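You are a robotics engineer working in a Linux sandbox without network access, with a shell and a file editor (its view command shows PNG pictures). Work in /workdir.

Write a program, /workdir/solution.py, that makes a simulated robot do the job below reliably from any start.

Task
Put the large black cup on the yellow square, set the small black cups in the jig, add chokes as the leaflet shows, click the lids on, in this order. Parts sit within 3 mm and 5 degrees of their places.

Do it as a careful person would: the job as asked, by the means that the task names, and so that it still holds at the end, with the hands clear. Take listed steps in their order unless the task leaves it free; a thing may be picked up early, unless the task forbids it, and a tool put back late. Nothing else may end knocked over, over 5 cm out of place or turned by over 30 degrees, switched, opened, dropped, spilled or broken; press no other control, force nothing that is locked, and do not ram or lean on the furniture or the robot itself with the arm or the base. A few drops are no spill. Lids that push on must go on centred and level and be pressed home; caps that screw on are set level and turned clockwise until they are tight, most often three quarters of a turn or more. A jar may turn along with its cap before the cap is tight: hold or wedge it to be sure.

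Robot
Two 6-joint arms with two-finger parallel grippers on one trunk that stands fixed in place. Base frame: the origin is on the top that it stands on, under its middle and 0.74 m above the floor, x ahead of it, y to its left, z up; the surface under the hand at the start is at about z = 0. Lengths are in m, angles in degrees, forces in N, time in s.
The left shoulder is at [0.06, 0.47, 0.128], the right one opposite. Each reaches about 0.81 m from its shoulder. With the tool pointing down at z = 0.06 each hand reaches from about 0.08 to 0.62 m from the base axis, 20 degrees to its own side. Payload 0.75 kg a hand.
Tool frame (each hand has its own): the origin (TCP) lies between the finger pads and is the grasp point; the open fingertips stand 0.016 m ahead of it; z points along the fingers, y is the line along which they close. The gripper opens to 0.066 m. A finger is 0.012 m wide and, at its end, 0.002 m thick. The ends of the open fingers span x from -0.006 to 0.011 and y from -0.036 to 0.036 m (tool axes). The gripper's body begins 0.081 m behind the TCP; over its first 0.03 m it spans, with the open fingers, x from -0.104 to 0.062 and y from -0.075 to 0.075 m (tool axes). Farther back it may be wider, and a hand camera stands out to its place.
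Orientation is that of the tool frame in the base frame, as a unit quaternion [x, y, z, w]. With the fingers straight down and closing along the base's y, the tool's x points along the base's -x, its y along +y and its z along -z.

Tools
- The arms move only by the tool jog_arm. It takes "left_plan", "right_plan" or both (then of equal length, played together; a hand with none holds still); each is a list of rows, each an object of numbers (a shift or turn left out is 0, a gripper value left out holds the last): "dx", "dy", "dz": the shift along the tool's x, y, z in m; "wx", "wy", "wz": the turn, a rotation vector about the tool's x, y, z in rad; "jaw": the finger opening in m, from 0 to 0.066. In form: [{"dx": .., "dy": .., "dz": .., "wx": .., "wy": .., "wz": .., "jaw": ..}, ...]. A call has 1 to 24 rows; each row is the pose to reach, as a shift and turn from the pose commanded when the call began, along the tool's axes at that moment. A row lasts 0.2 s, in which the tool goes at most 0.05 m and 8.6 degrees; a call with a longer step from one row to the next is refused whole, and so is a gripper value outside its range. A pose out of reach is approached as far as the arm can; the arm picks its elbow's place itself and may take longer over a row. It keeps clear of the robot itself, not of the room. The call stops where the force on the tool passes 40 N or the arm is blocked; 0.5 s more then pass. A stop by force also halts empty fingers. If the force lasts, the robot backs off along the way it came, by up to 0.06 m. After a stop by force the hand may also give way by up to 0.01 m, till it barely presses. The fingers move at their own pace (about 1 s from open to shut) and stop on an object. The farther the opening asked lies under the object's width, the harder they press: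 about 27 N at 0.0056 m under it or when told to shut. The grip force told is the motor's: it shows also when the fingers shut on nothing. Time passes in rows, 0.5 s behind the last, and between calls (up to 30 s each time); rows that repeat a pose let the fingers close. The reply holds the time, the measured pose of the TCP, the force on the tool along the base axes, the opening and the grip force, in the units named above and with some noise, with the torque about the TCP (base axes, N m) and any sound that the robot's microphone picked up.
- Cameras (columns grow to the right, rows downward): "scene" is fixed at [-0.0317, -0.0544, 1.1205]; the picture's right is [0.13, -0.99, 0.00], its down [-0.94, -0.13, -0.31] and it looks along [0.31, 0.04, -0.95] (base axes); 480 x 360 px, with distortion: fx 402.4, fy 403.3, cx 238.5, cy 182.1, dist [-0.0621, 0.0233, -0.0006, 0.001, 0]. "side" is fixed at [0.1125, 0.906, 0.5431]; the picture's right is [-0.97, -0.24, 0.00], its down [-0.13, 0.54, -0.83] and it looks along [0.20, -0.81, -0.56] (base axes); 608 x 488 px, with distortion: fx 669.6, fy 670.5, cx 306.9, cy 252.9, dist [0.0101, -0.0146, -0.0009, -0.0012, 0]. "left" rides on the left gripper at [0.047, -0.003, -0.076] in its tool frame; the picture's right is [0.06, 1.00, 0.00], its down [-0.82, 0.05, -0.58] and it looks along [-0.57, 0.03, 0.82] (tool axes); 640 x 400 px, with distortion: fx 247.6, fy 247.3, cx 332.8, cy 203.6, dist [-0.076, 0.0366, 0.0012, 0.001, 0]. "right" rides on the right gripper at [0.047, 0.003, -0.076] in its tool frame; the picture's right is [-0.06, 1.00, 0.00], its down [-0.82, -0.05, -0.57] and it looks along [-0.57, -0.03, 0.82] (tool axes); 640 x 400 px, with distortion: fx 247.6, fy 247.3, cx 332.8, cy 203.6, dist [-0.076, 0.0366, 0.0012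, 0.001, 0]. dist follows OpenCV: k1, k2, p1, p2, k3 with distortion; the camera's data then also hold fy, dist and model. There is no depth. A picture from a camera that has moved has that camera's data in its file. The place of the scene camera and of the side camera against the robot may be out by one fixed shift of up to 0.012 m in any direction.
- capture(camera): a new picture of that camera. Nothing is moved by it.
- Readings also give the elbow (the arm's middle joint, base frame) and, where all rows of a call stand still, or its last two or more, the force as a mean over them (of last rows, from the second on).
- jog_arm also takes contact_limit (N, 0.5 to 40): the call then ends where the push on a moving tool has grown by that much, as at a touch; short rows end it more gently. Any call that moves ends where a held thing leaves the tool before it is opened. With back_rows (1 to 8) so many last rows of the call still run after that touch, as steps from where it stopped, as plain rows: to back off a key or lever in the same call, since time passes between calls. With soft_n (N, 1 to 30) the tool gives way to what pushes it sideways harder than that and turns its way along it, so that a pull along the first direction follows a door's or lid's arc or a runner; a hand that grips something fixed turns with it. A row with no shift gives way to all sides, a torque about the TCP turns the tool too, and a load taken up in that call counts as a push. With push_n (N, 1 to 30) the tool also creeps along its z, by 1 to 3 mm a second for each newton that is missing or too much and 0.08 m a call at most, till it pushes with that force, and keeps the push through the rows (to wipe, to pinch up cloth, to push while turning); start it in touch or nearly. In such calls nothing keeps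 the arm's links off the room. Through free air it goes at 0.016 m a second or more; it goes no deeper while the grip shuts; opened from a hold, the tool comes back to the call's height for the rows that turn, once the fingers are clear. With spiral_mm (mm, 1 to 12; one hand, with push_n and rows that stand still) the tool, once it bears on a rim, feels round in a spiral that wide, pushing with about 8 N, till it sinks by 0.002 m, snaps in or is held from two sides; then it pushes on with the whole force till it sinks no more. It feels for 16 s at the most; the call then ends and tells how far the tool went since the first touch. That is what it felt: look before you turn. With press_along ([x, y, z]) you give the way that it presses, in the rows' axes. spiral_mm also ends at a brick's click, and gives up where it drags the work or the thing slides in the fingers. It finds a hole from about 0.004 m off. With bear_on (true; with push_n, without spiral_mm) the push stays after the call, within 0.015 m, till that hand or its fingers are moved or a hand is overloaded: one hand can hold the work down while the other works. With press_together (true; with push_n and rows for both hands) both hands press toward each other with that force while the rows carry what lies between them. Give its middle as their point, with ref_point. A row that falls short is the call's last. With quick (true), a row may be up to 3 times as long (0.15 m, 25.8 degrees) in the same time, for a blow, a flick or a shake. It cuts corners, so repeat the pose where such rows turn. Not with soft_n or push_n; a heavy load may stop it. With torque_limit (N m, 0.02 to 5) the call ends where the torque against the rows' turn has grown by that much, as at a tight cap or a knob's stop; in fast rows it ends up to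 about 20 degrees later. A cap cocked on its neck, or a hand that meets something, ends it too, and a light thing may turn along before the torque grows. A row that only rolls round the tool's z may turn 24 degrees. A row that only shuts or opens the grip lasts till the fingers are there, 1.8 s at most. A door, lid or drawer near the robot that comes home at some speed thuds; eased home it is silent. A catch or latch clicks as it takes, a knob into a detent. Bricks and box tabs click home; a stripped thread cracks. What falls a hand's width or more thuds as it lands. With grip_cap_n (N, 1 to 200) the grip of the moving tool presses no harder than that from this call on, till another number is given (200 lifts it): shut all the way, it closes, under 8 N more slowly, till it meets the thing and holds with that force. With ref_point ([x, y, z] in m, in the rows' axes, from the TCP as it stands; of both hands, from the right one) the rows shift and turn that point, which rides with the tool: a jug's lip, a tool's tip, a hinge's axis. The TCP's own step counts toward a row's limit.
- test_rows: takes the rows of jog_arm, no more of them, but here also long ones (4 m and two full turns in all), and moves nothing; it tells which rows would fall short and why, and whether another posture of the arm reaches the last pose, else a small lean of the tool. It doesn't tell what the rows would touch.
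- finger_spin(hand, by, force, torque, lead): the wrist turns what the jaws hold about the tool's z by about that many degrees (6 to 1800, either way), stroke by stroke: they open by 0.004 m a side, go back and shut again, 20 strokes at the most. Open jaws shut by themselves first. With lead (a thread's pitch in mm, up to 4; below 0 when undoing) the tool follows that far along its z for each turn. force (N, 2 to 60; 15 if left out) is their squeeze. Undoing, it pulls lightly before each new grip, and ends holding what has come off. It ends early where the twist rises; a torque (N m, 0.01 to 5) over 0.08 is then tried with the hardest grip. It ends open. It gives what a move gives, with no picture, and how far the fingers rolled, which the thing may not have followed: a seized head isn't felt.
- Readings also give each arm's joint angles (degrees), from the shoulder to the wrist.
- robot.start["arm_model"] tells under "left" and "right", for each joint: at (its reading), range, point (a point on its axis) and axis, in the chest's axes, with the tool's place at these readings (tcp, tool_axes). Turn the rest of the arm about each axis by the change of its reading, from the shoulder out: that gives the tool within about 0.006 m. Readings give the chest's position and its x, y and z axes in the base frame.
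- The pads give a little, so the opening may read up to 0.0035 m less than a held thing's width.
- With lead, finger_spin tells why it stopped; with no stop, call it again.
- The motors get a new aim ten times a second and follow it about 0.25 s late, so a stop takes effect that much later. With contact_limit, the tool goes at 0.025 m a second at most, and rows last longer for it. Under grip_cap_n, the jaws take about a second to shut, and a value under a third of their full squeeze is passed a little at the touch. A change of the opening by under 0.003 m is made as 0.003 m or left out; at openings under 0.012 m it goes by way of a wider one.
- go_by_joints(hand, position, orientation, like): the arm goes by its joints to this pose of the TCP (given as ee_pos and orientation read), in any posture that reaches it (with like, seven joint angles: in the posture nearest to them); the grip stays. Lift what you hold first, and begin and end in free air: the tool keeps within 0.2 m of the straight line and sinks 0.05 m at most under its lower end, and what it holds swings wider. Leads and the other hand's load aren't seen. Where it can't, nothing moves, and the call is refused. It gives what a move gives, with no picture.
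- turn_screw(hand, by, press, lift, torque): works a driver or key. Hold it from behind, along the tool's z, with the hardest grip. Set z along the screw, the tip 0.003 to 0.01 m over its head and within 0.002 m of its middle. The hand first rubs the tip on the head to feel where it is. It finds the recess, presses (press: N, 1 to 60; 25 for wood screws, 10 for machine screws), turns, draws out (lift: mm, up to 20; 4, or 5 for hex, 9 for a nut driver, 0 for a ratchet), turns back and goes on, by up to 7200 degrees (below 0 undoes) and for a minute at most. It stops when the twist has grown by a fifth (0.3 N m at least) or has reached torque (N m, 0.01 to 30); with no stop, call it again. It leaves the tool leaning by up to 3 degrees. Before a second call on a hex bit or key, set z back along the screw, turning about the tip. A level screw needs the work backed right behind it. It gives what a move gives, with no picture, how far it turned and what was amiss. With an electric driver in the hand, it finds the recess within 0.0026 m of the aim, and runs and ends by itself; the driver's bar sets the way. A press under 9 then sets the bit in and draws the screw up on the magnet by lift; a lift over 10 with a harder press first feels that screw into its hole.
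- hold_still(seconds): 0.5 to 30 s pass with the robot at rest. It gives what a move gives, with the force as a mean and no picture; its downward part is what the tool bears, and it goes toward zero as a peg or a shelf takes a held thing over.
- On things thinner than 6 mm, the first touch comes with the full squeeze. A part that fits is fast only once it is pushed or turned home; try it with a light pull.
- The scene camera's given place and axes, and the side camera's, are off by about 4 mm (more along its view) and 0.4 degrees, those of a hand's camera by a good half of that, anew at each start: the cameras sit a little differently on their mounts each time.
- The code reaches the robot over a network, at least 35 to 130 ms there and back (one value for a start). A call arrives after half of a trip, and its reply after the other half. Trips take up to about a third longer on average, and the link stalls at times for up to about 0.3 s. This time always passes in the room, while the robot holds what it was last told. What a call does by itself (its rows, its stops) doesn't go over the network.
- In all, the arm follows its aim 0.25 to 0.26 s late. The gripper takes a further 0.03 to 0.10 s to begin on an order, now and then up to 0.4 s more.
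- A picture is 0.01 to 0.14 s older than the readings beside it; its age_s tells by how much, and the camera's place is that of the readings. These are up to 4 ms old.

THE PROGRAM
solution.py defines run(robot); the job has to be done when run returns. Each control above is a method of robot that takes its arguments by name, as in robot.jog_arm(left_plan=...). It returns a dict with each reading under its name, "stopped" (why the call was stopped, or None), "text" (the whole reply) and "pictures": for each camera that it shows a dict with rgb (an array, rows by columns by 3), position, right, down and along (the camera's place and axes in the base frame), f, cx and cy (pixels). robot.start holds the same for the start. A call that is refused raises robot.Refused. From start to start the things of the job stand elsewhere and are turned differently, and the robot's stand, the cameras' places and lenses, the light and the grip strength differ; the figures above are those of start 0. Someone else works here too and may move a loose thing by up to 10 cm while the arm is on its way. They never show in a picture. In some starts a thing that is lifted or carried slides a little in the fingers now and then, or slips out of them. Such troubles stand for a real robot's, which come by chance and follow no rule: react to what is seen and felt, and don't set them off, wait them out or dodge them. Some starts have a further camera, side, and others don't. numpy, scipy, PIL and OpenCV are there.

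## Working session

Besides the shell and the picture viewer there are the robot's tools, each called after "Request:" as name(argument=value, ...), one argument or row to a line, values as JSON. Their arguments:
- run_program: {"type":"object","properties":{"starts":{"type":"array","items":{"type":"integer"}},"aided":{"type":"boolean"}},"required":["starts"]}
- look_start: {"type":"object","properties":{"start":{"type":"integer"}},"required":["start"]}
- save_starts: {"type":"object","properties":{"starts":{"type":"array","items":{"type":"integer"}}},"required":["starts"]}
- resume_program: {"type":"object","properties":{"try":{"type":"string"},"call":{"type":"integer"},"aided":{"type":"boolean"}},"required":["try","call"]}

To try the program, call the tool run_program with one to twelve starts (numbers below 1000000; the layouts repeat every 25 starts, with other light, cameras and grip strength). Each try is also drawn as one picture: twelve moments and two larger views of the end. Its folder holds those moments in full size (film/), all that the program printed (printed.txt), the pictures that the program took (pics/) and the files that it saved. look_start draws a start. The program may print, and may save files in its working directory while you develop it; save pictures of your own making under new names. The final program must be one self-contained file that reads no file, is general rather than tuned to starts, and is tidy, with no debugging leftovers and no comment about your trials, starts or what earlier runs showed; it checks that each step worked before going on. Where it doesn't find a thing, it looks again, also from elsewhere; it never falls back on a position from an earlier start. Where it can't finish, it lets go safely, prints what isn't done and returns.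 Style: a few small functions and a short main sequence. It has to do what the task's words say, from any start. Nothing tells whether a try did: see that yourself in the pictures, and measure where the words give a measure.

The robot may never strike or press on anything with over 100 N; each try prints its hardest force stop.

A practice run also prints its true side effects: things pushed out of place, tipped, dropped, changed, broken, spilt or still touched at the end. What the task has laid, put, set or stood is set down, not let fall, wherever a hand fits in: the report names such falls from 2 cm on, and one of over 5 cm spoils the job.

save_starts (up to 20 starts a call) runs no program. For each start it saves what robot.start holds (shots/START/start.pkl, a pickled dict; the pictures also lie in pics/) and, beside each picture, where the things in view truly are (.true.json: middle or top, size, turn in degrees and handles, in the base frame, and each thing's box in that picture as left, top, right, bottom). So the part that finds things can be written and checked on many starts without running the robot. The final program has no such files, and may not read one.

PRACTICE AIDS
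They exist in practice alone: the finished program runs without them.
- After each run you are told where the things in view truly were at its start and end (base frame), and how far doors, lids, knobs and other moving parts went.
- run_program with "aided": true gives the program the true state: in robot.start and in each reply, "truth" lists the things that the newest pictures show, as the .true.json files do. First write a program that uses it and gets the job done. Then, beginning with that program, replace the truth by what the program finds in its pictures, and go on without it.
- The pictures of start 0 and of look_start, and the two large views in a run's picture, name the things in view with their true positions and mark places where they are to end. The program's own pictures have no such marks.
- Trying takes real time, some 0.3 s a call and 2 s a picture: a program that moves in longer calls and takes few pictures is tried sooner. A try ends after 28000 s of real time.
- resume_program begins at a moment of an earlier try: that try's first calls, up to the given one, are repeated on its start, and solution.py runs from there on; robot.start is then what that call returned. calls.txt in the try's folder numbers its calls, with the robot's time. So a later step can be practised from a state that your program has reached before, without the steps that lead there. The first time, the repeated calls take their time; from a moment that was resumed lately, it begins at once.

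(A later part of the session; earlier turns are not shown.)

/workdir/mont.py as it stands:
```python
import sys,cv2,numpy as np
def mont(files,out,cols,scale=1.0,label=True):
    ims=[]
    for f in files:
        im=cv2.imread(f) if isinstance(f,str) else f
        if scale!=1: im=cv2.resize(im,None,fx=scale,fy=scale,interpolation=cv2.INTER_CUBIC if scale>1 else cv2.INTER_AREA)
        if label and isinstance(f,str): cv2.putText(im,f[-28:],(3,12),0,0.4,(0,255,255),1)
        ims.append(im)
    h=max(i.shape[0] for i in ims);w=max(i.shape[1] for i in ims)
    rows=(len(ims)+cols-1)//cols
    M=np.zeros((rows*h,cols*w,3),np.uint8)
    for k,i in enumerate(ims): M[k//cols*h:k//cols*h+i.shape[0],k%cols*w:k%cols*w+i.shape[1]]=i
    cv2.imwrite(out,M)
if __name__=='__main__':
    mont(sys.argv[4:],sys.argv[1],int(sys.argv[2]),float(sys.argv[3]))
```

```bash
cd /workdir; cat src/e_plan.py src/f_cell.py
```

```text
# ---------------------------------------------------------------- planning

# The hand as balls (x, y, z, radius) in the tool frame; obstacles as upright cylinders (x, y, radius, top).
FINGER_BALLS = np.array([(0.005, 0.001, 0.012, 0.005), (0.004, 0.003, -0.002, 0.009), (0.002, 0.008, -0.025, 0.016),
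                         (0, 0.012, -0.055, 0.024)])
BODY_BALLS = np.array([(0, 0.055, -0.095, 0.028), (0, -0.055, -0.095, 0.028), (0, 0, -0.105, 0.045), (0.048, 0, -0.085, 0.022),
                       (-0.078, 0, -0.115, 0.037), (0, 0, -0.2, 0.05)])
ROBOT_FEET = [(0, 0, 0.05, 0.1), (0, 0, 0.025, 0.25)] + [(x, y, radius, top) for x, y, _ in SHOULDER.values()
                                                        for radius, top in ((0.105, 0.006), (0.065, 0.16))]
WALL_X, WALL_Y = 0.76, -0.7


def clearance(side, q, jaw, obstacles, cargo=np.zeros((0, 4))):
    """The least gap between the hand, with what it carries, and the obstacles."""
    finger = FINGER_BALLS + (0, jaw / 2, 0, 0)
    balls = np.vstack([finger, finger * (1, -1, 1, 1), BODY_BALLS, cargo])
    middles = apply(forward(side, q), balls[:, :3])
    beside = np.linalg.norm(middles[:, None, :2] - obstacles[:, :2], axis=2) - obstacles[:, 2]
    above = middles[:, 2:] - obstacles[:, 3]
    gaps = np.hypot(beside.clip(0), above.clip(0)) + np.maximum(beside, above).clip(None, 0)
    return (np.minimum(gaps.min(1), np.minimum(WALL_X - middles[:, 0], middles[:, 1] - WALL_Y)) - balls[:, 3]).min()


def crowding(gap):
    return np.inf if gap < 0.004 else (max(0.02 - gap, 0) / 0.008)**2


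def strain(q):
    """How awkward a posture is; infinite beyond what the joints do well."""
    waist, lean, bend, roll, pitch, spin = q / RAD
    out = np.sin([q[1], q[1] + q[2], q[1] + q[2] + q[4] * np.cos(q[3])]) @ (UPPER_ARM, FOREARM, 0.07)
    room = out - 0.138 - 0.045 * min(abs(spin) / 70, 1)         # between the hand and the arm's own foot
    if lean > 68 or not 22 < bend < 160 or abs(roll) > 100 or not 14 < pitch < 120 or abs(spin) > 160 or room < 0:
        return np.inf
    return ((max(55 - bend, 0) / 22)**2 + (max(30 - pitch, 0) / 12)**2 + (max(0.02 - room, 0) / 0.008)**2
            + 0.3 * (spin / 90)**2 + 0.3 * (roll / 60)**2)


def best_turn(side, place, hold, shape, obstacles):
    """The cost and the tool pose of the best way round to hold a part at a place; hold is the tool in the part's frame."""
    best = np.inf, None
    for yaw in bearing(side, place) + np.arange(-165, 180, 15) * RAD:
        tool = frame(at=place[:3, 3]) @ turn("z", yaw) @ hold
        postures = [joints(side, shift(z=rise) @ tool) for rise in (0, 0.035)]
        cost = max(map(strain, postures))
        if cost < best[0]:
            cost += crowding(min(clearance(side, q, shape.wide, obstacles) for q in postures))
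            best = min(best, (cost, tool), key=lambda option: option[0])
    return best


@dataclass
class Move:
    """How one arm takes a part and sets it down: the tool poses at both ends."""
    cost: float
    arm: Arm = None
    take: np.ndarray = None
    leave: np.ndarray = None


def plan_move(arms, shape, start, goal, obstacles):
    """The easiest move of an upright part from one place to another."""
    best = Move(np.inf)
    tilts = (0, 10, 20, 30, 40, 48, 55, 60) if shape.aside else (0, 8, -8, 15, 22, 29, 35)
    for arm, tilt, aside in product(arms, tilts, {shape.aside, -shape.aside}):
        lead = shape.aside and (shape.height - shape.tips) * np.tan(tilt * RAD) * 0.6
        hold = shift(lead, aside, shape.tips + 0.005 * abs(np.sin(tilt * RAD))) @ facing(0, tilt * RAD) @ frame(at=-TIPS)
        cost, tools = (tilt / 18)**2, []
        for place in (start, goal):
            if cost < best.cost:
                more, tool = best_turn(arm.side, place, hold, shape, obstacles)
                cost, tools = cost + more, tools + [tool]
        if cost < best.cost:
            best = Move(cost, arm, *tools)
    return best


def plan_path(side, start, goal, jaw, obstacles, cargo):
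    """Joint angles from start to a tool pose: up, across and down, no higher than keeps it clear."""
    ends, options = (forward(side, start), goal), []
    for rise, pull in product((0, 0.02, 0.04, 0.07, 0.1, 0.14, 0.18), (0, 0.08)):
        top = max(end[2, 3] for end in ends) + rise
        raised = [shift(-pull * np.cos(bearing(side, end)), -pull * np.sin(bearing(side, end)), top - end[2, 3]) @ end
                  for end in ends]
        corners = [start] + [joints(side, pose, 24 * RAD) for pose in raised + [goal]]
        path = np.vstack([np.linspace(one, other, 2 + int(abs(other - one).max() / (2.5 * RAD)))
                          for one, other in zip(corners, corners[1:])])
        gaps = np.array([clearance(side, q, jaw, obstacles, cargo) for q in path])
        gap = gaps.min() + max(0.02 - min(gaps[0], gaps[-1]), 0)
        options.append((crowding(gap) + 10 * rise + 10 * pull, path))
        if gap > 0.02:
            break
    cost, path = min(options, key=lambda option: option[0])
    if np.isinf(cost):
        raise Trouble(f"no clear way for the {side} arm")
    return path


# ---------------------------------------------------------------- the work cell

# Views for an arm to calibrate on: turn toward the middle, tilt, camera height, roll.
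JIG_VIEWS = ((20, 10, 0.2, 0), (-10, 25, 0.24, 0), (-20, 5, 0.27, 10), (50, 35, 0.18, 0), (60, 15, 0.18, -10),
             (110, 25, 0.2, 0), (70, 10, 0.3, 0))
# Places for an arm to search from: turn toward the middle, distance from the shoulder.
LOOKOUTS = ((65, 0.42), (0, 0.3), (35, 0.42), (95, 0.36), (70, 0.24), (35, 0.24), (-20, 0.24))


def inward(arm):
    return -1 if arm.side == "left" else 1


def lookout(arm, angle, radius):
    x, y, _ = SHOULDER[arm.side]
    return shift(x, y) @ turn("z", inward(arm) * angle * RAD) @ shift(radius, 0, 0.25) @ facing(0, 12 * RAD)


def eye_on(arm, place, height, tool):
    """The tool pose, turned like tool, whose camera looks at a place from this height, clear of the fingers."""
    ray = tool[:3, :3] @ (-0.27, 0, 0.96)
    return frame(tool[:3, :3], place[:3, 3] + ray * height / ray[2] - tool[:3, :3] @ arm.mount[:3, 3])


class Cell:
    """The arms, and what is known of the things on the table."""

    def __init__(self, robot):
        self.robot = robot
        self.arms = [Arm(robot, side) for side in SHOULDER]
        self.scene_pose = camera_pose(robot.start["pictures"]["scene"])
        self.jig = self.square = self.leaflet = None
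        self.loose = []                                 # parts on the table
        self.stacks = {colour: [] for colour in HUES}   # parts in each nest
        self.ghosts = []                                # parts that a close look did not confirm

    def obstacles(self, *but):
        """Cylinders round everything but the parts and nests named."""
        found = ROBOT_FEET + [(*part.pose[:2, 3], part.shape.radius, part.pose[2, 3] + part.shape.height)
                              for part in self.loose if part not in but]
        if self.leaflet is not None:
            face = apply(self.leaflet @ shift(0.022), leaflet_face(np.linspace(-0.92, 0.92, 14), np.linspace(0, 0.9, 7)))
            found += [(x, y, 0.025, z + 0.03) for x, y, z in face]
        for colour, stack in self.stacks.items():
            if self.jig and colour not in but:
                top = max([PLATE_TOP + NEST_HEIGHT] + [part.pose[2, 3] + part.shape.height for part in stack])
                found.append((*self.jig.nest(colour)[:2, 3], CUP.radius if stack else NEST_RADIUS, top))
        return np.array(found)

    def travel(self, arm, goal, jaw=None):
        """Bring a hand to a pose by a clear way, with the other arm parked."""
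        for other in self.arms:
            if other is not arm and apart(other.pose, lookout(other, 0, 0.24)) > 0.1:
                self.park(other)
        self.swing(arm, goal, jaw)

    def swing(self, arm, goal, jaw=None):
        cargo = np.zeros((0, 4))
        if arm.held:
            shape = arm.held.shape
            rims = apply(arm.grip, np.vstack([circle(shape.radius, z, 12) for z in (0, shape.face)]))
            cargo = np.c_[rims, np.zeros(len(rims))]
        arm.run(plan_path(arm.side, arm.q, goal, max(arm.width, jaw or 0), self.obstacles(), cargo), jaw=jaw)

    def park(self, arm):
        self.swing(arm, lookout(arm, 0, 0.24))

    def look_at(self, arm, place, height):
        """A view of a place from a hand's camera, as steep as the arm allows."""
        obstacles, options = self.obstacles(), []
        for aside, tilt in product(np.arange(-60, 61, 20), np.arange(0, 61, 10)):
            tool = eye_on(arm, place, height, facing(bearing(arm.side, place) + aside * RAD, tilt * RAD))
            q = joints(arm.side, tool)
            options.append((strain(q) + crowding(clearance(arm.side, q, 0.066, obstacles) - 0.015) + (tilt / 25)**2, tool))
        self.travel(arm, min(options, key=lambda option: option[0])[1], 0.066)
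        return arm.look()

    def scene(self):
        reply = self.robot.capture(camera="scene")
        view = View(reply["pictures"]["scene"], self.scene_pose, [box for arm in self.arms for box in arm.outlines()])
        record("scene", self.arms[0], view, hidden=[box for arm in self.arms for box in arm.outlines()], truth=reply.get("truth"))  #D
        return view

    def sweep(self):
        """Ever more views of the table: from the scene camera, then from place to place with each hand."""
        yield self.scene()
        for (angle, radius), arm in product(LOOKOUTS, self.arms):
            self.travel(arm, lookout(arm, angle, radius), 0.066)
            yield self.scene()
            yield arm.look()

    def find_fixtures(self):
        """Find the jig and the leaflet roughly."""
        for view in self.sweep():
            self.jig = self.jig or Jig.find(view)
            score, pose = spot_leaflet(view)
            note("leaflet", score, mm(pose[:3, 3]), deg(untwist(pose)[5]))  #D
            if self.leaflet is None and score > 0.55:
                self.leaflet = pose
            if self.jig and self.leaflet is not None:
                return
        raise Trouble("the jig or the leaflet is not to be seen")

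    def calibrate(self):
        """Show each hand's camera the jig from several sides, then fit the arms and the scene camera to it."""
        sightings = []
        for arm, (yaw, tilt, height, roll) in product(self.arms, JIG_VIEWS):
            tool = facing(inward(arm) * yaw * RAD, tilt * RAD) @ turn("x", -inward(arm) * roll * RAD)
            tool = eye_on(arm, self.jig.pose, height, tool)
            q = joints(arm.side, tool)
            if strain(q) < np.inf and clearance(arm.side, q, 0.066, self.obstacles()) > 0.04:
                self.travel(arm, tool, 0.066)
                view = arm.look()
                self.jig.slide(view, 60)
                edges = self.jig.fit(view, [0.02] * 3 + [0.1] * 3, (10, 6, 4, 3, 2))[1]
                note(arm.side, yaw, len(edges[0]))  #D
                if len(edges[0]) > 100:
                    sightings.append((arm, arm.reading, view, edges))
        miss = calibrate(self.arms, self.jig, sightings)
        note("calibrated", miss, mm(self.jig.pose[:3, 3]), [(deg(a.offset), mm(a.mount[:3, 3])) for a in self.arms])  #D
        if miss > 0.6 or any(sum(seen[0] is arm for seen in sightings) < 3 for arm in self.arms):
            raise Trouble("the arms could not be calibrated on the jig")
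        self.park(self.arms[1])
        view = self.scene()
        self.jig.slide(view, 12)
        self.scene_pose = view.pose
        score, pose = spot_leaflet(view)
        if score > 0.55:
            self.leaflet = pose

    def free(self, places, gap):
        """Which places are so far from all obstacles and from the jig's plate."""
        obstacles = self.obstacles()
        beside = np.linalg.norm(places[:, None, :2] - obstacles[:, :2], axis=2) - obstacles[:, 2]
        return (beside.min(1) > gap) & (abs(apply(inv(self.jig.pose), places)[:, :2]).max(1) > PLATE_HALF + gap)

    def missing(self, shape, colour=""):
        """How many parts of this kind are not accounted for."""
        known = self.loose + sum(self.stacks.values(), [])
        return (4 if shape in (CUP, LID) else 1) - sum((part.shape, part.colour) == (shape, colour) for part in known)

    def notice(self, view):
        """Add the parts that the view shows and that are missing."""
        eye = view.pose[:3, 3]
        places = TABLE[(np.linalg.norm(TABLE - eye, axis=1) < 1.9 * eye[2]) & np.isfinite(sample(view.grey, view.pixels(TABLE)))]
        leaflet = cv2.convexHull(view.pixels(apply(self.leaflet, leaflet_face((-1, 0, 1), (0, 0.5, 1)))).astype(np.float32))
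        for shape in (LARGE_CUP, CUP, CHOKE, LID):
            for score, spot in shape.spots(view, places, 0.5):
                face = apply(spot, shape.top())
                colour = view.colour_name(face) if shape is CHOKE else ""
                on_leaflet = cv2.pointPolygonTest(leaflet, view.pixels(face.mean(0)).tolist(), False) > 0
                ghost = sum(part.shape is shape and apart(part.pose, spot) < 0.02 for part in self.ghosts) > 1
                if self.missing(shape, colour) > 0 and self.free(spot[None, :3, 3], 0.45 * shape.radius)[0] and not (ghost or on_leaflet):
                    pose, share = shape.fit(view, spot, ON_TABLE)
                    note("noticed" if share > shape.sure else "rejected", colour, shape.name, round(score, 2), round(share, 2), mm(pose[:2, 3]))  #D
                    if share > shape.sure:
                        self.loose.append(Part(shape, frame(at=(*pose[:2, 3], 0)), colour))
        if self.square is None:
            score, pose = spot_square(view)
            note("square", round(score, 2), mm(pose[:2, 3]))  #D
            self.square = pose if score > 0.6 else None

    def take_stock(self):
        """Search until every part and the square are accounted for, or all lookouts are tried."""
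        kinds = [(LARGE_CUP, ""), (CUP, ""), (LID, "")] + [(CHOKE, colour) for colour in HUES]
        views = self.sweep()
        while self.square is None or any(self.missing(*kind) > 0 for kind in kinds):
            view = next(views, None)
            if view is None:
                self.ghosts = []
                return
            self.notice(view)
```

```bash
cd /workdir; cat src/g_steps.py src/z_debug.py
```

```text
# ---------------------------------------------------------------- handling

# Heights of a part's foot over the jig's plate: where it enters, where the fingers bring it, how much higher will do, where it ends.
SEATS = {CUP: (0.0113, 0.0, 0.003, 0.0), CHOKE: (0.036, 0.021, 0.006, 0.004), LID: (0.036, 0.031, 0.002, 0.03)}


def upright(pose):
    return frame(at=pose[:3, 3]) @ turn("z", np.arctan2(pose[1, 0], pose[0, 0]))


def locate(cell, part, view, within):
    """Measure where a loose part stands. If it has gone, forget it, note what the view shows instead and raise Trouble."""
    shape, steps = part.shape, np.arange(-within, within + 1e-6, 0.002)
    guesses = [part.pose] + [pose for _, pose in shape.spots(view, part.pose[:3, 3] + grid(steps, steps), 0.3, 0.4)[:1]]
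    pose, share = max((shape.fit(view, guess, ON_TABLE) for guess in guesses), key=lambda fit: fit[1])
    log_fit("locate", part, pose, share)  #D
    if share < 0.8 * shape.sure or (part.colour and part.colour != view.colour_name(apply(pose, shape.top()))):
        cell.loose.remove(part)
        cell.ghosts.append(part)
        cell.notice(view)
        raise Trouble(f"the {part} is not where it was")
    part.pose = frame(at=pose[:3, 3])


def check_grip(arm, view):
    """Make sure that the part is in the fingers, and measure it anew if it has slid in them."""
    shape, doubt = arm.held.shape, in_hand(arm.grip)
    if not arm.holds():
        raise Trouble(f"the {arm.held} is not in the fingers")
    kept = shape.fit(view, arm.pose @ arm.grip, 0.03 * doubt)[1]
    pose, share = shape.fit(view, arm.pose @ arm.grip, doubt)
    log_fit("grip", arm.held, pose if share > max(kept + 0.2, 0.55) else arm.pose @ arm.grip, share, f"kept {kept:.2f}", "SLID" * (share > max(kept + 0.2, 0.55)), mm(untwist(inv(arm.pose @ arm.grip) @ pose)[:3]), deg(untwist(inv(arm.pose @ arm.grip) @ pose)[3:5]))  #D
    if share > max(kept + 0.2, 0.55):
        arm.grip = inv(arm.pose) @ pose


def pick(cell, arm, part, hold):
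    """Come down on a part in stages, looking each time, and grip it; hold is the tool's pose in the part's frame."""
    shape, over = part.shape, part.shape.height - part.shape.tips
    cell.travel(arm, shift(z=over + 0.06) @ part.pose @ hold, shape.wide)
    for stage, (rise, within) in enumerate(((over + 0.014, 0.03), (0, 0.006), (0, 0.004))):
        if stage < 2 or shape is not LARGE_CUP:
            locate(cell, part, arm.look(), within)
        if rise or np.linalg.norm((part.pose @ hold - arm.pose)[:3, 3]) > 0.0015:
            arm.glide(shift(z=rise) @ part.pose @ hold)
    log_err("pre", arm, part.pose @ hold)  #D
    if np.linalg.norm((part.pose @ hold - arm.pose)[:3, 3]) > 0.005:
        raise Trouble(f"the fingers do not get to the {part}")
    cell.loose.remove(part)
    arm.held, arm.grip = part, inv(arm.pose) @ part.pose
    arm.set_jaw(0.0)
    if not arm.holds():
        raise Trouble(f"the fingers missed the {part}")
    if shape is LARGE_CUP:
        arm.grip = inv(hold)
        arm.grip[1, 3] *= 0.93      # held by its rim, its foot swings toward the fingers
    else:
        pose, share = shape.fit(arm.look(), arm.pose @ arm.grip, GRIPPED)
        log_fit("first", part, pose, share, mm(untwist(inv(arm.pose @ arm.grip) @ pose)[:3]), "in tool", mm((inv(arm.pose) @ pose)[:3, 3]))  #D
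        if share > 0.4:
            arm.grip = inv(arm.pose) @ pose
    arm.glide(shift(z=0.02) @ arm.pose)


def bring(cell, arm, goal, entry, refit):
    """Carry the held part to just over its goal, which refit(view) measures anew; gives that goal."""
    cell.travel(arm, shift(z=entry + 0.03) @ goal @ inv(arm.grip))
    for _ in range(3):
        view, grip = arm.look(), arm.grip
        check_grip(arm, view)
        goal = refit(view)
        note("  line up", mm((arm.pose @ arm.grip - goal)[:3, 3]))  #D
        if arm.grip is grip and (arm.pose @ grip)[2, 3] < goal[2, 3] + entry + 0.018:
            break
        hover = arm.reach(joints(arm.side, goal @ inv(arm.grip)), arm.grip[:3, 3], goal[:3, 3] + (0, 0, entry + 0.01))
        arm.run([arm.q, hover], 0.01)
    return goal


def let_go(arm):
    """Open the fingers and rise clear of the part."""
    part = arm.held
    part.pose = upright(arm.pose @ arm.grip)
    arm.held = None
    arm.ease()
    arm.set_jaw(min(part.shape.span + 0.014, 0.066))
    arm.glide(shift(z=part.shape.height - part.shape.tips + 0.025) @ arm.pose, 0.01)


def set_down(cell, arm, goal):
    """Stand the held part on the table."""
    part = arm.held
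    entry = 0.002 + 0.08 * part.shape.aside
    bring(cell, arm, goal, entry, lambda view: goal)
    arm.lower(goal[:3, 3], entry, 0.02)
    let_go(arm)
    part.pose = frame(at=(*part.pose[:2, 3], 0))
    cell.loose.append(part)


def carry(cell, part, move):
    """Move a part from one place on the table to another."""
    hold = inv(part.pose) @ move.take
    pick(cell, move.arm, part, hold)
    set_down(cell, move.arm, move.leave @ inv(hold))


def local_nest(cell, view, colour):
    """A nest's pose as this view shows it."""
    pose, edges = cell.jig.fit(view, (0.003, 0.003, 0.002, 0.005, 0.005, 0.008), (8, 5, 3, 2))
    note("  jig", len(edges[0]), mm((cell.jig.nest(colour, pose) - cell.jig.nest(colour))[:3, 3]))  #D
    return cell.jig.nest(colour, pose if len(edges[0]) > 25 else None)


def click(arm):
    """Press the held lid ever harder until it snaps home."""
    q, arm.heard = arm.q, ""
    for force in range(9, 43, 3):
        arm.press(q, force)
        note("  press", force, mm((arm.pose - forward(arm.side, q))[:3, 3]), arm.reply.get(arm.side + "_mean force"), arm.heard)  #D
        if "snap" in arm.heard:
            return True
    return False


def insert(cell, arm, colour, tool):
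    """Put the held part into a nest; the tool pose tells which way round."""
    part = arm.held
    entry, rest, slack, end = SEATS[part.shape]
    seat = inv(cell.jig.nest(colour)) @ upright(tool @ arm.grip)
    seat[:3, 3] = 0, 0, rest
    for _ in range(2):
        goal = bring(cell, arm, cell.jig.nest(colour) @ seat, entry - rest, lambda view: local_nest(cell, view, colour) @ seat)
        arm.heard = ""
        arm.lower(goal[:3, 3], entry - rest, 0.005)
        check_grip(arm, arm.look())
        off = untwist(inv(goal) @ arm.pose @ arm.grip)
        note("  down", mm(off[:3]), deg(off[3:5]))  #D
        if off[2] < slack and (part.shape is not LID or "snap" in arm.heard or click(arm)):
            break
        arm.glide(shift(z=entry - off[2] - rest + 0.015) @ arm.pose)
    else:
        raise Trouble(f"the {part} does not go into the {colour} nest")
    let_go(arm)
    view = arm.look()
    nest = local_nest(cell, view, colour) @ shift(z=end)
    pose, share = part.shape.fit(view, nest, IN_NEST)
    log_fit("seated", part, pose, share, mm(untwist(inv(nest) @ pose)[:3]), deg(untwist(inv(nest) @ pose)[3:5]))  #D
    part.pose = cell.jig.nest(colour) @ shift(z=end)
    cell.stacks[colour].append(part)


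def free_spots(cell, shape, near):
    """Clear places on the table that both arms reach well, the best first."""
    places = TABLE[::3][cell.free(TABLE[::3], shape.radius + 0.04)]
    reach = np.max([np.linalg.norm(places[:, :2] - shoulder[:2], axis=1) for shoulder in SHOULDER.values()], 0)
    order = np.argsort(reach + 0.2 * np.linalg.norm(places - near[:3, 3], axis=1))
    return [frame(at=place) for place in places[order[:400:20]]]


def relay(cell, part, move, goal, obstacles):
    """Where a move is hard, bring the part to a clear place from which it is easier; tells whether it did."""
    for spot in free_spots(cell, part.shape, part.pose) if move.cost > HARD else ():
        first = plan_move(cell.arms, part.shape, part.pose, spot, obstacles)
        if first.cost + 4 < move.cost and first.cost + plan_move(cell.arms, part.shape, spot, goal, obstacles).cost + 4 < move.cost:
            log_move(part, first, "RELAY")  #D
            carry(cell, part, first)
            return True
    if move.arm is None:
        raise Trouble(f"the {part} is out of reach")
    return False


def recover(cell):
    """Put back what a hand still holds, and open and lift empty hands."""
    for arm in cell.arms:
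        if arm.held and arm.holds():
            spots = free_spots(cell, arm.held.shape, arm.pose)
            cost, tool = min((best_turn(arm.side, spot, inv(arm.grip), arm.held.shape, cell.obstacles()) for spot in spots),
                             key=lambda option: option[0])
            if tool is None:
                raise Trouble(f"there is no room for the {arm.held}")
            set_down(cell, arm, upright(tool @ arm.grip))
        elif arm.held or clearance(arm.side, arm.q, arm.width, cell.obstacles()) < 0.004 or arm.pose[2, 3] < 0.05:
            arm.held = None
            arm.ease()
            arm.set_jaw(0.066)
            arm.glide(shift(z=0.05) @ arm.pose)


# ---------------------------------------------------------------- the job

HARD = 9        # the cost above which a move may be better made in two


def measure_large_cup(cell, arm, cup):
    """The way from the large cup to the middle of the square; both from one picture, once they are close."""
    view = cell.look_at(arm, cell.square, 0.36)
    square, edges = fit_square(view, cell.square, (0.01, 0.01, 0.002, 0.003, 0.003, 0.1), (12, 8, 5, 3, 2))
    LOG[-1]["square"] = square  #D
    note("  square", len(edges[0]), mm(square[:3, 3]))  #D
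    if len(edges[0]) < 30:
        cell.square = None
        raise Trouble("the yellow square is not where it seemed")
    cell.square = frame(at=(*square[:2, 3], 0)) @ turn("z", untwist(square)[5])
    if apart(cup.pose, square) > 0.04:
        view = cell.look_at(arm, cup.pose @ shift(z=LARGE_CUP.height), 0.22)
    locate(cell, cup, view, 0.04)
    note("large cup off", mm((square - cup.pose)[:2, 3]))  #D
    return (square - cup.pose)[:2, 3]


def place_large_cup(cell, tolerance):
    """One go at the large cup; true once it stands in the middle of the square.

    It hangs askew from its rim, so it is set down anew by one and the same grip, allowing for how far off it landed.
    """
    cup = next((part for part in cell.loose if part.shape is LARGE_CUP), None)
    if cup is None or cell.square is None:
        raise Trouble("the large cup or its square is not to be seen")
    arm = min(cell.arms, key=lambda arm: np.linalg.norm(SHOULDER[arm.side] - cell.square[:3, 3]))
    way = measure_large_cup(cell, arm, cup)
    move = plan_move([arm], LARGE_CUP, cup.pose, cell.square, cell.obstacles(cup))
    if np.linalg.norm(way) > 0.04 or move.arm is None:
        if not relay(cell, cup, move, cell.square, cell.obstacles(cup)):
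            log_move(cup, move)  #D
            carry(cell, cup, move)
        return False
    hold, goal = inv(cup.pose) @ move.take, cup.pose
    for go in range(5):
        if np.linalg.norm(way) < tolerance + 0.0002 * go:
            return True
        goal = shift(*way * (1 if go < 2 else 0.6)) @ goal
        pick(cell, arm, cup, hold)
        set_down(cell, arm, goal)
        way = measure_large_cup(cell, arm, cup)
    return False


def fill_nest(cell, shape, colour):
    """One go at the next part for a nest; true once it is in."""
    parts = [part for part in cell.loose if part.shape is shape and part.colour in ("", colour)]
    if not parts:
        raise Trouble(f"no {shape.name} for the {colour} nest is to be seen")
    goal = cell.jig.nest(colour) @ shift(z=SEATS[shape][1])
    move, part = min(((plan_move(cell.arms, shape, part.pose, goal, cell.obstacles(part, colour)), part) for part in parts),
                     key=lambda option: option[0].cost)
    if relay(cell, part, move, goal, cell.obstacles(part, colour)):
        return False
    log_move(part, move, colour)  #D
    pick(cell, move.arm, part, inv(part.pose) @ move.take)
    insert(cell, move.arm, colour, move.leave)
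    return True


def persist(cell, step, *details):
    """Repeat a step, looking round again after trouble, until it tells that it is done."""
    trouble = Trouble("a part does not come to rest in its place")
    for _ in range(8):
        try:
            recover(cell)
            cell.take_stock()
            if step(cell, *details):
                return
        except (Trouble, cell.robot.Refused) as why:
            trouble = why
            note("TROUBLE", why)  #D
    raise trouble


def hardest_first(cell, shape):
    """The nests, those farthest from the parts of this shape first."""
    places = [part.pose[:3, 3] for part in cell.loose if part.shape is shape] or [np.zeros(3)]
    return sorted(cell.jig.nests, key=lambda colour: -apart(cell.jig.nest(colour), frame(at=np.mean(places, 0))))


def run(robot):
    cell = Cell(robot)
    try:
        for arm in cell.arms:
            arm.fix_aim()
            cell.park(arm)
        cell.find_fixtures()
        cell.calibrate()
        persist(cell, place_large_cup, 0.0014)
        for shape in (CUP, CHOKE, LID):
            for colour in hardest_first(cell, shape):
                persist(cell, fill_nest, shape, colour)
        persist(cell, place_large_cup, 0.003)
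        for arm in cell.arms:
            cell.park(arm)
    except Trouble as why:
        print("Not done:", why)
    finally:  #D
        finish(cell)  #D


import pickle as _pk, time as _time
np.set_printoptions(precision=4, suppress=True, linewidth=170)
LOG = []
def note(*a):
    with open('notes.txt', 'a') as f: print(f"[{len(LOG)-1}]", *a, file=f)
def record(kind, arm, view=None, **kw):
    e = dict(kind=kind, side=arm.side, reading=arm.reading.copy(), aim=None if arm.aim is None else arm.aim.copy(), offset=arm.offset.copy(), mount=arm.mount.copy(), way=arm.way.copy(), width=arm.width,
             grip=None if arm.held is None else arm.grip.copy(), reply={k: v for k, v in arm.reply.items() if k not in ('pictures', 'arm_model', 'truth', 'text')}, **kw)
    if view is not None:
        e['pic'] = {k: v for k, v in view.picture.items() if k != 'rgb'}; e['pose'] = view.pose.copy(); e['png'] = cv2.imencode('.png', view.picture['rgb'])[1].tobytes()
    LOG.append(e)
    if kind == 'jog' and arm.reply.get('heard'): note('heard', arm.reply['heard'])
def mm(v): return np.round(np.asarray(v) * 1000, 1)
def deg(v): return np.round(np.degrees(v), 1)
NAMES = {'large cup': 'large black cup', 'small cup': 'small black cup', 'lid': 'cream lid'}
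def log_fit(what, part, pose, share, *more):
    e = LOG[-1]; e.setdefault('fits', []).append((what, part.shape.name, part.colour, pose.copy(), share))
    name = NAMES.get(part.shape.name, f'{part.colour} choke'); c = apply(pose, (0, 0, part.shape.height / 2))
    ts = [t for t in e.get('truth') or [] if t['name'] == name]; tr = ''
    if ts:
        t = min(ts, key=lambda t: np.linalg.norm(c - t['centre'])); tr = f"| vs truth {mm(c - t['centre'])} tilt {t.get('tilt')}"
    note(' ', what, part, mm(pose[:3, 3]), f'{share:.2f}', *more, tr)
def log_err(what, arm, goal): note(' ', what, mm(untwist(inv(goal) @ arm.pose)[:3]))
def log_move(part, move, *more):
    note('MOVE', part, *more, move.arm.side, f'cost {move.cost:.1f} tilt {np.degrees(np.arccos(-move.take[2, 2])):.0f}', deg(joints(move.arm.side, move.take)).round(), deg(joints(move.arm.side, move.leave)).round())
def finish(cell):
    _pk.dump(LOG, open('log.pkl', 'wb'))
    note('cpu', round(_time.process_time()), 'clock', cell.arms[0].reply['clock'])
```

```bash
cd /workdir; cat t28.py; cat ed.py; cat stats.py; cat probe2.py | head -60; ls runs | tail -30
```

```text
from dev import *
from scipy.optimize import least_squares
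D=pickle.load(open('/tmp/lim.pkl','rb'));x,y,_=S.SHOULDER['right']
f=S.FINGER_BALLS+(0,.033,0,0);B=np.vstack([f,f*(1,-1,1,1),S.BODY_BALLS])
M=np.array([S.apply(d[4],B[:,:3])-(x,y,0) for d in D])
def model(p,all=False):
    g=np.hypot(np.hypot(M[...,0],M[...,1]),p[2]*(M[...,2]-p[1]))-p[0]-B[:,3]
    return g if all else g.min(1)
r=least_squares(lambda p:model(p)/.003,[.11,.04,1],loss='soft_l1');print(r.x,np.percentile(model(r.x)*1000,[0,10,50,90,97,100]).round(),np.bincount(model(r.x,1).argmin(1)))
for p in ([.115,.04,1],[.12,.03,1],[.12,.04,1],[.125,.03,1],[.12,.05,1]):
    g=model(p);print(p,np.percentile(g*1000,[0,10,50,90,97,100]).round(),'low small spin',[round(1000*v) for v,d in zip(g,D) if d[2]==.03 and abs(d[5][5])<.8])
g=model(r.x)
for k in np.argsort(-g)[:10]: print(round(g[k]*1000),np.round(D[k][:4],2),S.deg(D[k][5]),model(r.x,1)[k].argmin())
def sub(p,a,b):
    p='src/'+p if not p.startswith(('src','t','dev')) else p
    s=open(p).read();assert s.count(a)==1,(p,s.count(a),a);open(p,'w').write(s.replace(a,b))
import json,glob,pickle,numpy as np,cv2
def truth(s):
    T={}
    for f in glob.glob(f'shots/{s}/pics/*.true.json'):
        for t in json.load(open(f))['things']:
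            c=t.get('centre',t.get('top'))
            T[(t['name'],tuple(c))]=t
    return list(T.values())
if __name__=='__main__':
  for s in range(40):
    st=pickle.load(open(f'shots/{s}/start.pkl','rb'))
    T=truth(s)
    d={}
    for t in T: d.setdefault(t['name'],[]).append(t)
    print(s,'L',st['left_ee_pos'],'R',st['right_ee_pos'],list(st['pictures']),[p['rgb'].shape[:2] for p in st['pictures'].values()], st['pictures']['scene']['position'])
    if s<27:
      print('    big',d['large black cup'][0]['centre'],d['large black cup'][0]['size'],'sq',d['yellow square'][0]['top'],d['yellow square'][0]['yaw'],'leaf',d['leaflet'][0]['centre'],d['leaflet'][0]['yaw'], {k:len(v) for k,v in d.items() if len(v)!=1})
  allp={}
  for s in range(40):
    for t in truth(s): allp.setdefault(t['name'],[]).append(t.get('centre',t.get('top'))+t['size'])
  for k,v in allp.items(): print(k,np.min(v,0),np.max(v,0))


def run(robot):
    import re, pickle
    cell = Cell(robot)
    arm = cell.arms[1]
    arm.fix_aim(); cell.park(arm)
    back = inv(forward(arm.side, arm.aim))
    rng = np.random.default_rng(0); out = []
    for k in range(260):
        tilt, yaw, z, ang = rng.uniform(-10, 40), rng.uniform(-165, 165), rng.choice([0.03, 0.06, 0.1, 0.16, 0.24]), rng.choice([0, 50, 90])
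        rs = np.linspace(0.3, 0.07, 24)
        poses = [shift(*SHOULDER[arm.side][:2]) @ turn("z", ang*RAD) @ shift(r, 0, z) @ facing(yaw*RAD, tilt*RAD) for r in rs]
        rows = [dict(zip(("dx", "dy", "dz", "wx", "wy", "wz"), untwist(back @ pose).tolist())) for pose in poses]
        try: txt = robot.test_rows(right_plan=rows)["text"]
        except robot.Refused as why: txt = "REF " + str(why)
        out.append((tilt, yaw, z, ang, poses, txt))
    pickle.dump(out, open("probe.pkl", "wb"))
    print(out[0][-1][:600])
011_start3
012_start3
013_start2
013_start3
013_start4
013_start6
014_start3
014_start4
014_start6
015_start4
016_start3
016_start4
016_start9
017_start3
017_start7
018_start3
018_start7
019_start3
019_start7
020_start3
020_start8
021_start11
021_start12
021_start14
021_start15
021_start16
021_start17
021_start7
021_start8
022_start4
```

```bash
cd /workdir; tail -25 runs/021_start12/notes.txt | cut -c1-420; cat t22.py; cat dev.py
```

```text
chest position: [-0.0002, 0.0, 0.1278]
chest axes: [[1.0, 0.0, 0.0], [0.0, 1.0, 0.0], [0.0, 0.0, 1.0]]
[239] fix_aim refused it found no way there; nothing moved
[239] TROUBLE row 1 steps farther than a row can; nothing moved
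[239] MOVE blue choke blue left cost 8.1 tilt 35 [-14.   8. 134. -19.  70. 159.] [-66.  57.  46.   0.  42.  -0.]
[240] SHORT dth: 0.0639
right_grasp_force: 0.0
right_joint angles: [-1.1, -30.7, 0.0, 114.9, 0.5, 83.0, -0.1]
right_elbow: [-0.0419, -0.4678, 0.416]
left joints allow a turn about the tool's z of: [0.0, -20.0]
chest position: [-0.0002, 0.0, 0.1278]
chest axes: [[1.0, 0.0, 0.0], [0.0, 1.0, 0.0], [0.0, 0.0, 1.0]]
[240] fix_aim refused it found no way there; nothing moved
[240] TROUBLE row 1 steps farther than a row can; nothing moved
[240] MOVE blue choke blue left cost 8.1 tilt 35 [-14.   8. 134. -19.  70. 159.] [-66.  57.  46.   0.  42.  -0.]
[241] SHORT dth: 0.0639
right_grasp_force: 0.1
right_joint angles: [-1.1, -30.7, 0.0, 114.9, 0.5, 83.0, -0.1]
right_elbow: [-0.0419, -0.4678, 0.416]
left joints allow a turn about the tool's z of: [0.0, -10.0]
chest position: [-0.0002, 0.0, 0.1278]
chest axes: [[1.0, 0.0, 0.0], [0.0, 1.0, 0.0], [0.0, 0.0, 1.0]]
[241] fix_aim refused it found no way there; nothing moved
[241] TROUBLE row 1 steps farther than a row can; nothing moved
[241] cpu 11 clock 340.2
from dev import *
from stats import truth
S.note=lambda *a:None
class R: pass
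def kind(n): return 'choke' if 'choke' in n else {'large black cup':'large cup','small black cup':'small cup','cream lid':'lid'}.get(n)
res={};ims=[]
for s in range(40):
    r=R();r.start=st=pickle.load(open(f'shots/{s}/start.pkl','rb'));p=st['pictures']['scene'];T=truth(s)
    c=S.Cell(r);v=S.View(p,S.camera_pose(p),[b for a in c.arms for b in a.outlines()])
    sq=[t for t in T if t['name']=='yellow square'][0]['top']
    c.jig=S.Jig(S.shift(.296,sq[1]+.33,.0085),{k:np.array([x,y,0])*.045 for k,(x,y) in {'red':(1,1),'blue':(1,-1),'yellow':(-1,1),'green':(-1,-1)}.items()})
    v0=S.View(p,S.camera_pose(p));c.jig.slide(v0,12);v.pose=v0.pose;c.leaflet=S.spot_leaflet(v0)[1]
    leaflet = cv2.convexHull(v.pixels(S.apply(c.leaflet, S.leaflet_face((-1, 0, 1), (0, 0.5, 1)))).astype(np.float32))
    for sh in SH.values():
        for sc,pose in sh.spots(v,S.TABLE,0.5):
            px=v.pixels(S.apply(pose,(0,0,sh.face)))
            if not(c.free(pose[None,:3,3],.45*sh.radius)[0] and cv2.pointPolygonTest(leaflet,px.tolist(),False)<0): continue
            q,share=sh.fit(v,pose,S.ON_TABLE)
            d=min([np.linalg.norm(q[:2,3]-t['centre'][:2]) for t in T if kind(t['name'])==sh.name]+[1])
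            res.setdefault((sh.name,d<.02),[]).append((sc,share,d))
            if (d>=.02 and share>.35) or (d<.02 and share<.55): ims.append(draw(v,[(px,(0,0,255))],px,25,3,text=f"{s} {sh.name[:5]} {int(d<.02)} {share:.2f}"))
for k in sorted(res):
    a=np.array(res[k]);print(k,len(a),'score',np.percentile(a[:,0],[0,10,50,100]).round(2),'share',np.percentile(a[:,1],[0,10,50,90,100]).round(2),S.mm(np.percentile(a[:,2],[50,100])))
if ims: mont(ims[:48],'v/a.png',12)
"""offline helpers"""
import sys,pickle,cv2,glob,numpy as np
import solution as S
from mont import mont
np.set_printoptions(precision=4, suppress=True, linewidth=170)
def rundir(run): return sorted(glob.glob(f'runs/{run}*'))[-1] if not str(run).startswith('runs') else run
def load(run): return pickle.load(open(rundir(run)+'/log.pkl','rb'))
def tool(e): return S.forward(e['side'],e['reading']+e['offset'])
def view(e,mask=True):
    w=e.get('width',e['reply'][e['side']+'_width'])
    f=[S.apply(tool(e),(S.FINGER+(0,w/2,0))*(1,s,1)) for s in(1,-1)] if e['kind']=='look' and mask else e.get('hidden',[]) if mask else []
    return S.View(dict(e['pic'],rgb=cv2.imdecode(np.frombuffer(e['png'],np.uint8),1)),e['pose'].copy(),f)
def tagged(L,t): return [e for e in L if e.get('tag')==t]
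def draw(v,groups,centre=None,half=80,scale=5,gain=1.0,text=None):
    im=np.clip(v.picture['rgb'][...,::-1].astype(float)*gain,0,255).astype(np.uint8)
    if centre is None: x0=y0=0;out=cv2.resize(im,None,fx=scale,fy=scale,interpolation=cv2.INTER_CUBIC if scale>=1 else cv2.INTER_AREA)
    else:
        x0,y0=int(centre[0]-half),int(centre[1]-half)
        out=cv2.warpAffine(im,np.array([[scale,0,-x0*scale+(scale-1)/2],[0,scale,-y0*scale+(scale-1)/2]],float),(int(2*half*scale),)*2,flags=cv2.INTER_CUBIC)
    for px,col in groups:
        for p in np.reshape(px,(-1,2)):
            if np.isfinite(p).all() and abs(p).max()<5000: cv2.circle(out,(int(round((p[0]-x0+.5)*scale-.5)),int(round((p[1]-y0+.5)*scale-.5))),1,col,-1)
    if text: cv2.putText(out,text,(3,14),0,0.5,(0,255,255),1)
    return out
SH={s.name:s for s in (S.LARGE_CUP,S.CUP,S.CHOKE,S.LID)}
def overlay(v,e): return [(v.pixels(S.apply(f[3],S.circle(r[0],r[1],40))),(0,255,255)) for f in e.get('fits',[]) for r in SH[f[1]].rings]
if __name__=='__main__':
    L=load(sys.argv[1]);cols=int(sys.argv[2]);sc=float(sys.argv[3]);ims=[]
    idx=[i for a in sys.argv[4:] for i in (range(int(a.split('-')[0]),int(a.split('-')[1])+1) if '-' in a else [int(a)])]
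    for i in idx:
        if i<len(L) and 'png' in L[i]:
            v=view(L[i]);ims.append(draw(v,overlay(v,L[i]),scale=sc,text=f"{i} {L[i]['kind']} {L[i]['side']}"))
    mont(ims,'v/a.png',cols)
```

```bash
cd /workdir; ls /tmp/lim.pkl && python t28.py; grep -n "choke\|MOVE" runs/021_start12/notes.txt | cut -c1-200 | sed -n 1,60p | grep -i blue | head
```

```text
/tmp/lim.pkl
[0.1229 0.025  0.975 ] [-34. -13.  -0.   8.  11.  25.] [27  3 13 10 31  5 16 13  2  4  0 29  1]
[0.115, 0.04, 1] [-35. -11.   2.  10.  14.  24.] low small spin [-1, 13, -6, 12, -8, 14, -3, -24]
[0.12, 0.03, 1] [-33. -12.   1.  10.  12.  27.] low small spin [-2, 9, -6, 10, -7, 12, -2, -23]
[0.12, 0.04, 1] [-40. -16.  -3.   5.   9.  19.] low small spin [-6, 8, -11, 7, -13, 9, -8, -29]
[0.125, 0.03, 1] [-38. -17.  -4.   5.   7.  22.] low small spin [-7, 4, -11, 5, -12, 7, -7, -28]
[0.12, 0.05, 1] [-46. -22.  -7.   1.   5.  12.] low small spin [-10, 7, -14, 2, -19, 6, -14, -35]
25 [29.46 18.76  0.16  0.  ] [-77.6 -59.4 139.8  29.9 101.5 -90.7] 0
24 [ 27.65 -20.05   0.16  50.  ] [119.5 -58.8 139.1 -28.   98.4  85. ] 4
17 [23.67 22.5   0.16 50.  ] [-14.1 -58.5 137.9  23.9  98.3 -82.6] 0
12 [25.84 48.19  0.16 50.  ] [ -10.3  -47.4  136.5   24.7   98.8 -106.4] 0
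11 [  -6.32 -141.79    0.06   90.  ] [ 84.6 -22.  142.7   5.3  54.9 133.4] 6
11 [  3.69 144.55   0.06   0.  ] [  -2.6  -16.8  139.3    2.3   60.6 -148.3] 2
10 [ -0.06 141.74   0.06   0.  ] [   0.   -18.7  140.5   -0.    58.2 -141.7] 2
10 [  18.57 -162.89    0.1    90.  ] [ 95.6 -14.7 131.3  -3.7  81.6 169.6] 4
10 [ 23.74 -45.27   0.16   0.  ] [ 59.7 -49.7 136.4 -23.2  99.  102.5] 4
10 [-0.09 44.97  0.03 90.  ] [ 90.1  -9.3 141.1  -0.1  48.2 -44.8] 3
20:[33] noticed blue choke 1.0 1.0 [167.7 382.3]
73:[94] MOVE small cup blue right cost 0.0 tilt 0 [ 76.  15. 113.   0.  52.  -0.] [50. 33. 85. -0. 62.  0.]
179:[220] MOVE blue choke blue left cost 8.0 tilt 35 [ -67.    7.  134.   19.   70. -159.] [-66.  57.  46.   0.  42.  -0.]
187:[223]   locate blue choke [165.6 376.4  -0.9] 0.97 | vs truth [-13.3   2.4  -0.9] tilt 0
196:[225]   locate blue choke [165.8 376.5  -0.9] 0.89 | vs truth [-13.2   2.5  -0.9] tilt 0
205:[227]   locate blue choke [165.9 376.5  -0.9] 0.92 | vs truth [-13.1   2.5  -0.9] tilt 0
215:[228] TROUBLE the fingers do not get to the blue choke
216:[228] MOVE blue choke blue left cost 7.2 tilt 35 [ -69.    8.  134.   19.   70. -159.] [-66.  57.  46.   0.  42.  -0.]
217:[230]   locate blue choke [165.5 377.3  -2.2] 0.88 | vs truth [-13.5   3.3  -2.2] tilt 0
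226:[232]   locate blue choke [165.6 378.   -2.7] 0.90 | vs truth [-13.4   4.   -2.7] tilt 0
```

```bash
cd /workdir; cat runs/02[01]_*/notes.txt runs/016_*/notes.txt | grep MOVE | sed -E 's/^\[[0-9]+\] MOVE //; s/(red|blue|green|yellow) //g' | awk '{for(i=1;i<=NF;i++) if($i=="cost") c=$(i+1); if (c>2.5) print}' | sed -E 's/ +/ /g' | sort | cut -c1-150
```

```text
choke left cost 7.2 tilt 35 [ -69. 8. 134. 19. 70. -159.] [-66. 57. 46. 0. 42. -0.]
choke left cost 8.0 tilt 35 [ -67. 7. 134. 19. 70. -159.] [-66. 57. 46. 0. 42. -0.]
choke left cost 8.1 tilt 35 [-14. 8. 134. -19. 70. 159.] [-66. 57. 46. 0. 42. -0.]
choke left cost 8.1 tilt 35 [-14. 8. 134. -19. 70. 159.] [-66. 57. 46. 0. 42. -0.]
choke left cost 8.1 tilt 35 [-14. 8. 134. -19. 70. 159.] [-66. 57. 46. 0. 42. -0.]
choke left cost 8.1 tilt 35 [-14. 8. 134. -19. 70. 159.] [-66. 57. 46. 0. 42. -0.]
choke left cost 8.1 tilt 35 [-14. 8. 134. -19. 70. 159.] [-66. 57. 46. 0. 42. -0.]
choke left cost 8.1 tilt 35 [-14. 8. 134. -19. 70. 159.] [-66. 57. 46. 0. 42. -0.]
large cup right cost 12.1 tilt 55 [ 41. 64. 30. 20. 33. -24.] [ 54. 46. 64. -51. 92. 117.]
large cup right cost 12.2 tilt 55 [ 40. 65. 29. 20. 33. -24.] [ 54. 46. 64. -51. 92. 117.]
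large cup right cost 3.3 tilt 30 [ 34. 50. 46. 17. 58. -35.] [ 31. -3. 120. 6. 33. -11.]
large cup right cost 3.4 tilt 30 [ 32. 50. 45. -17. 59. 35.] [ 14. -3. 120. -6. 33. 11.]
large cup right cost 5.8 tilt 40 [ 38. 52. 46. 26. 49. -42.] [ 21. -5. 127. 43. 30. -64.]
```

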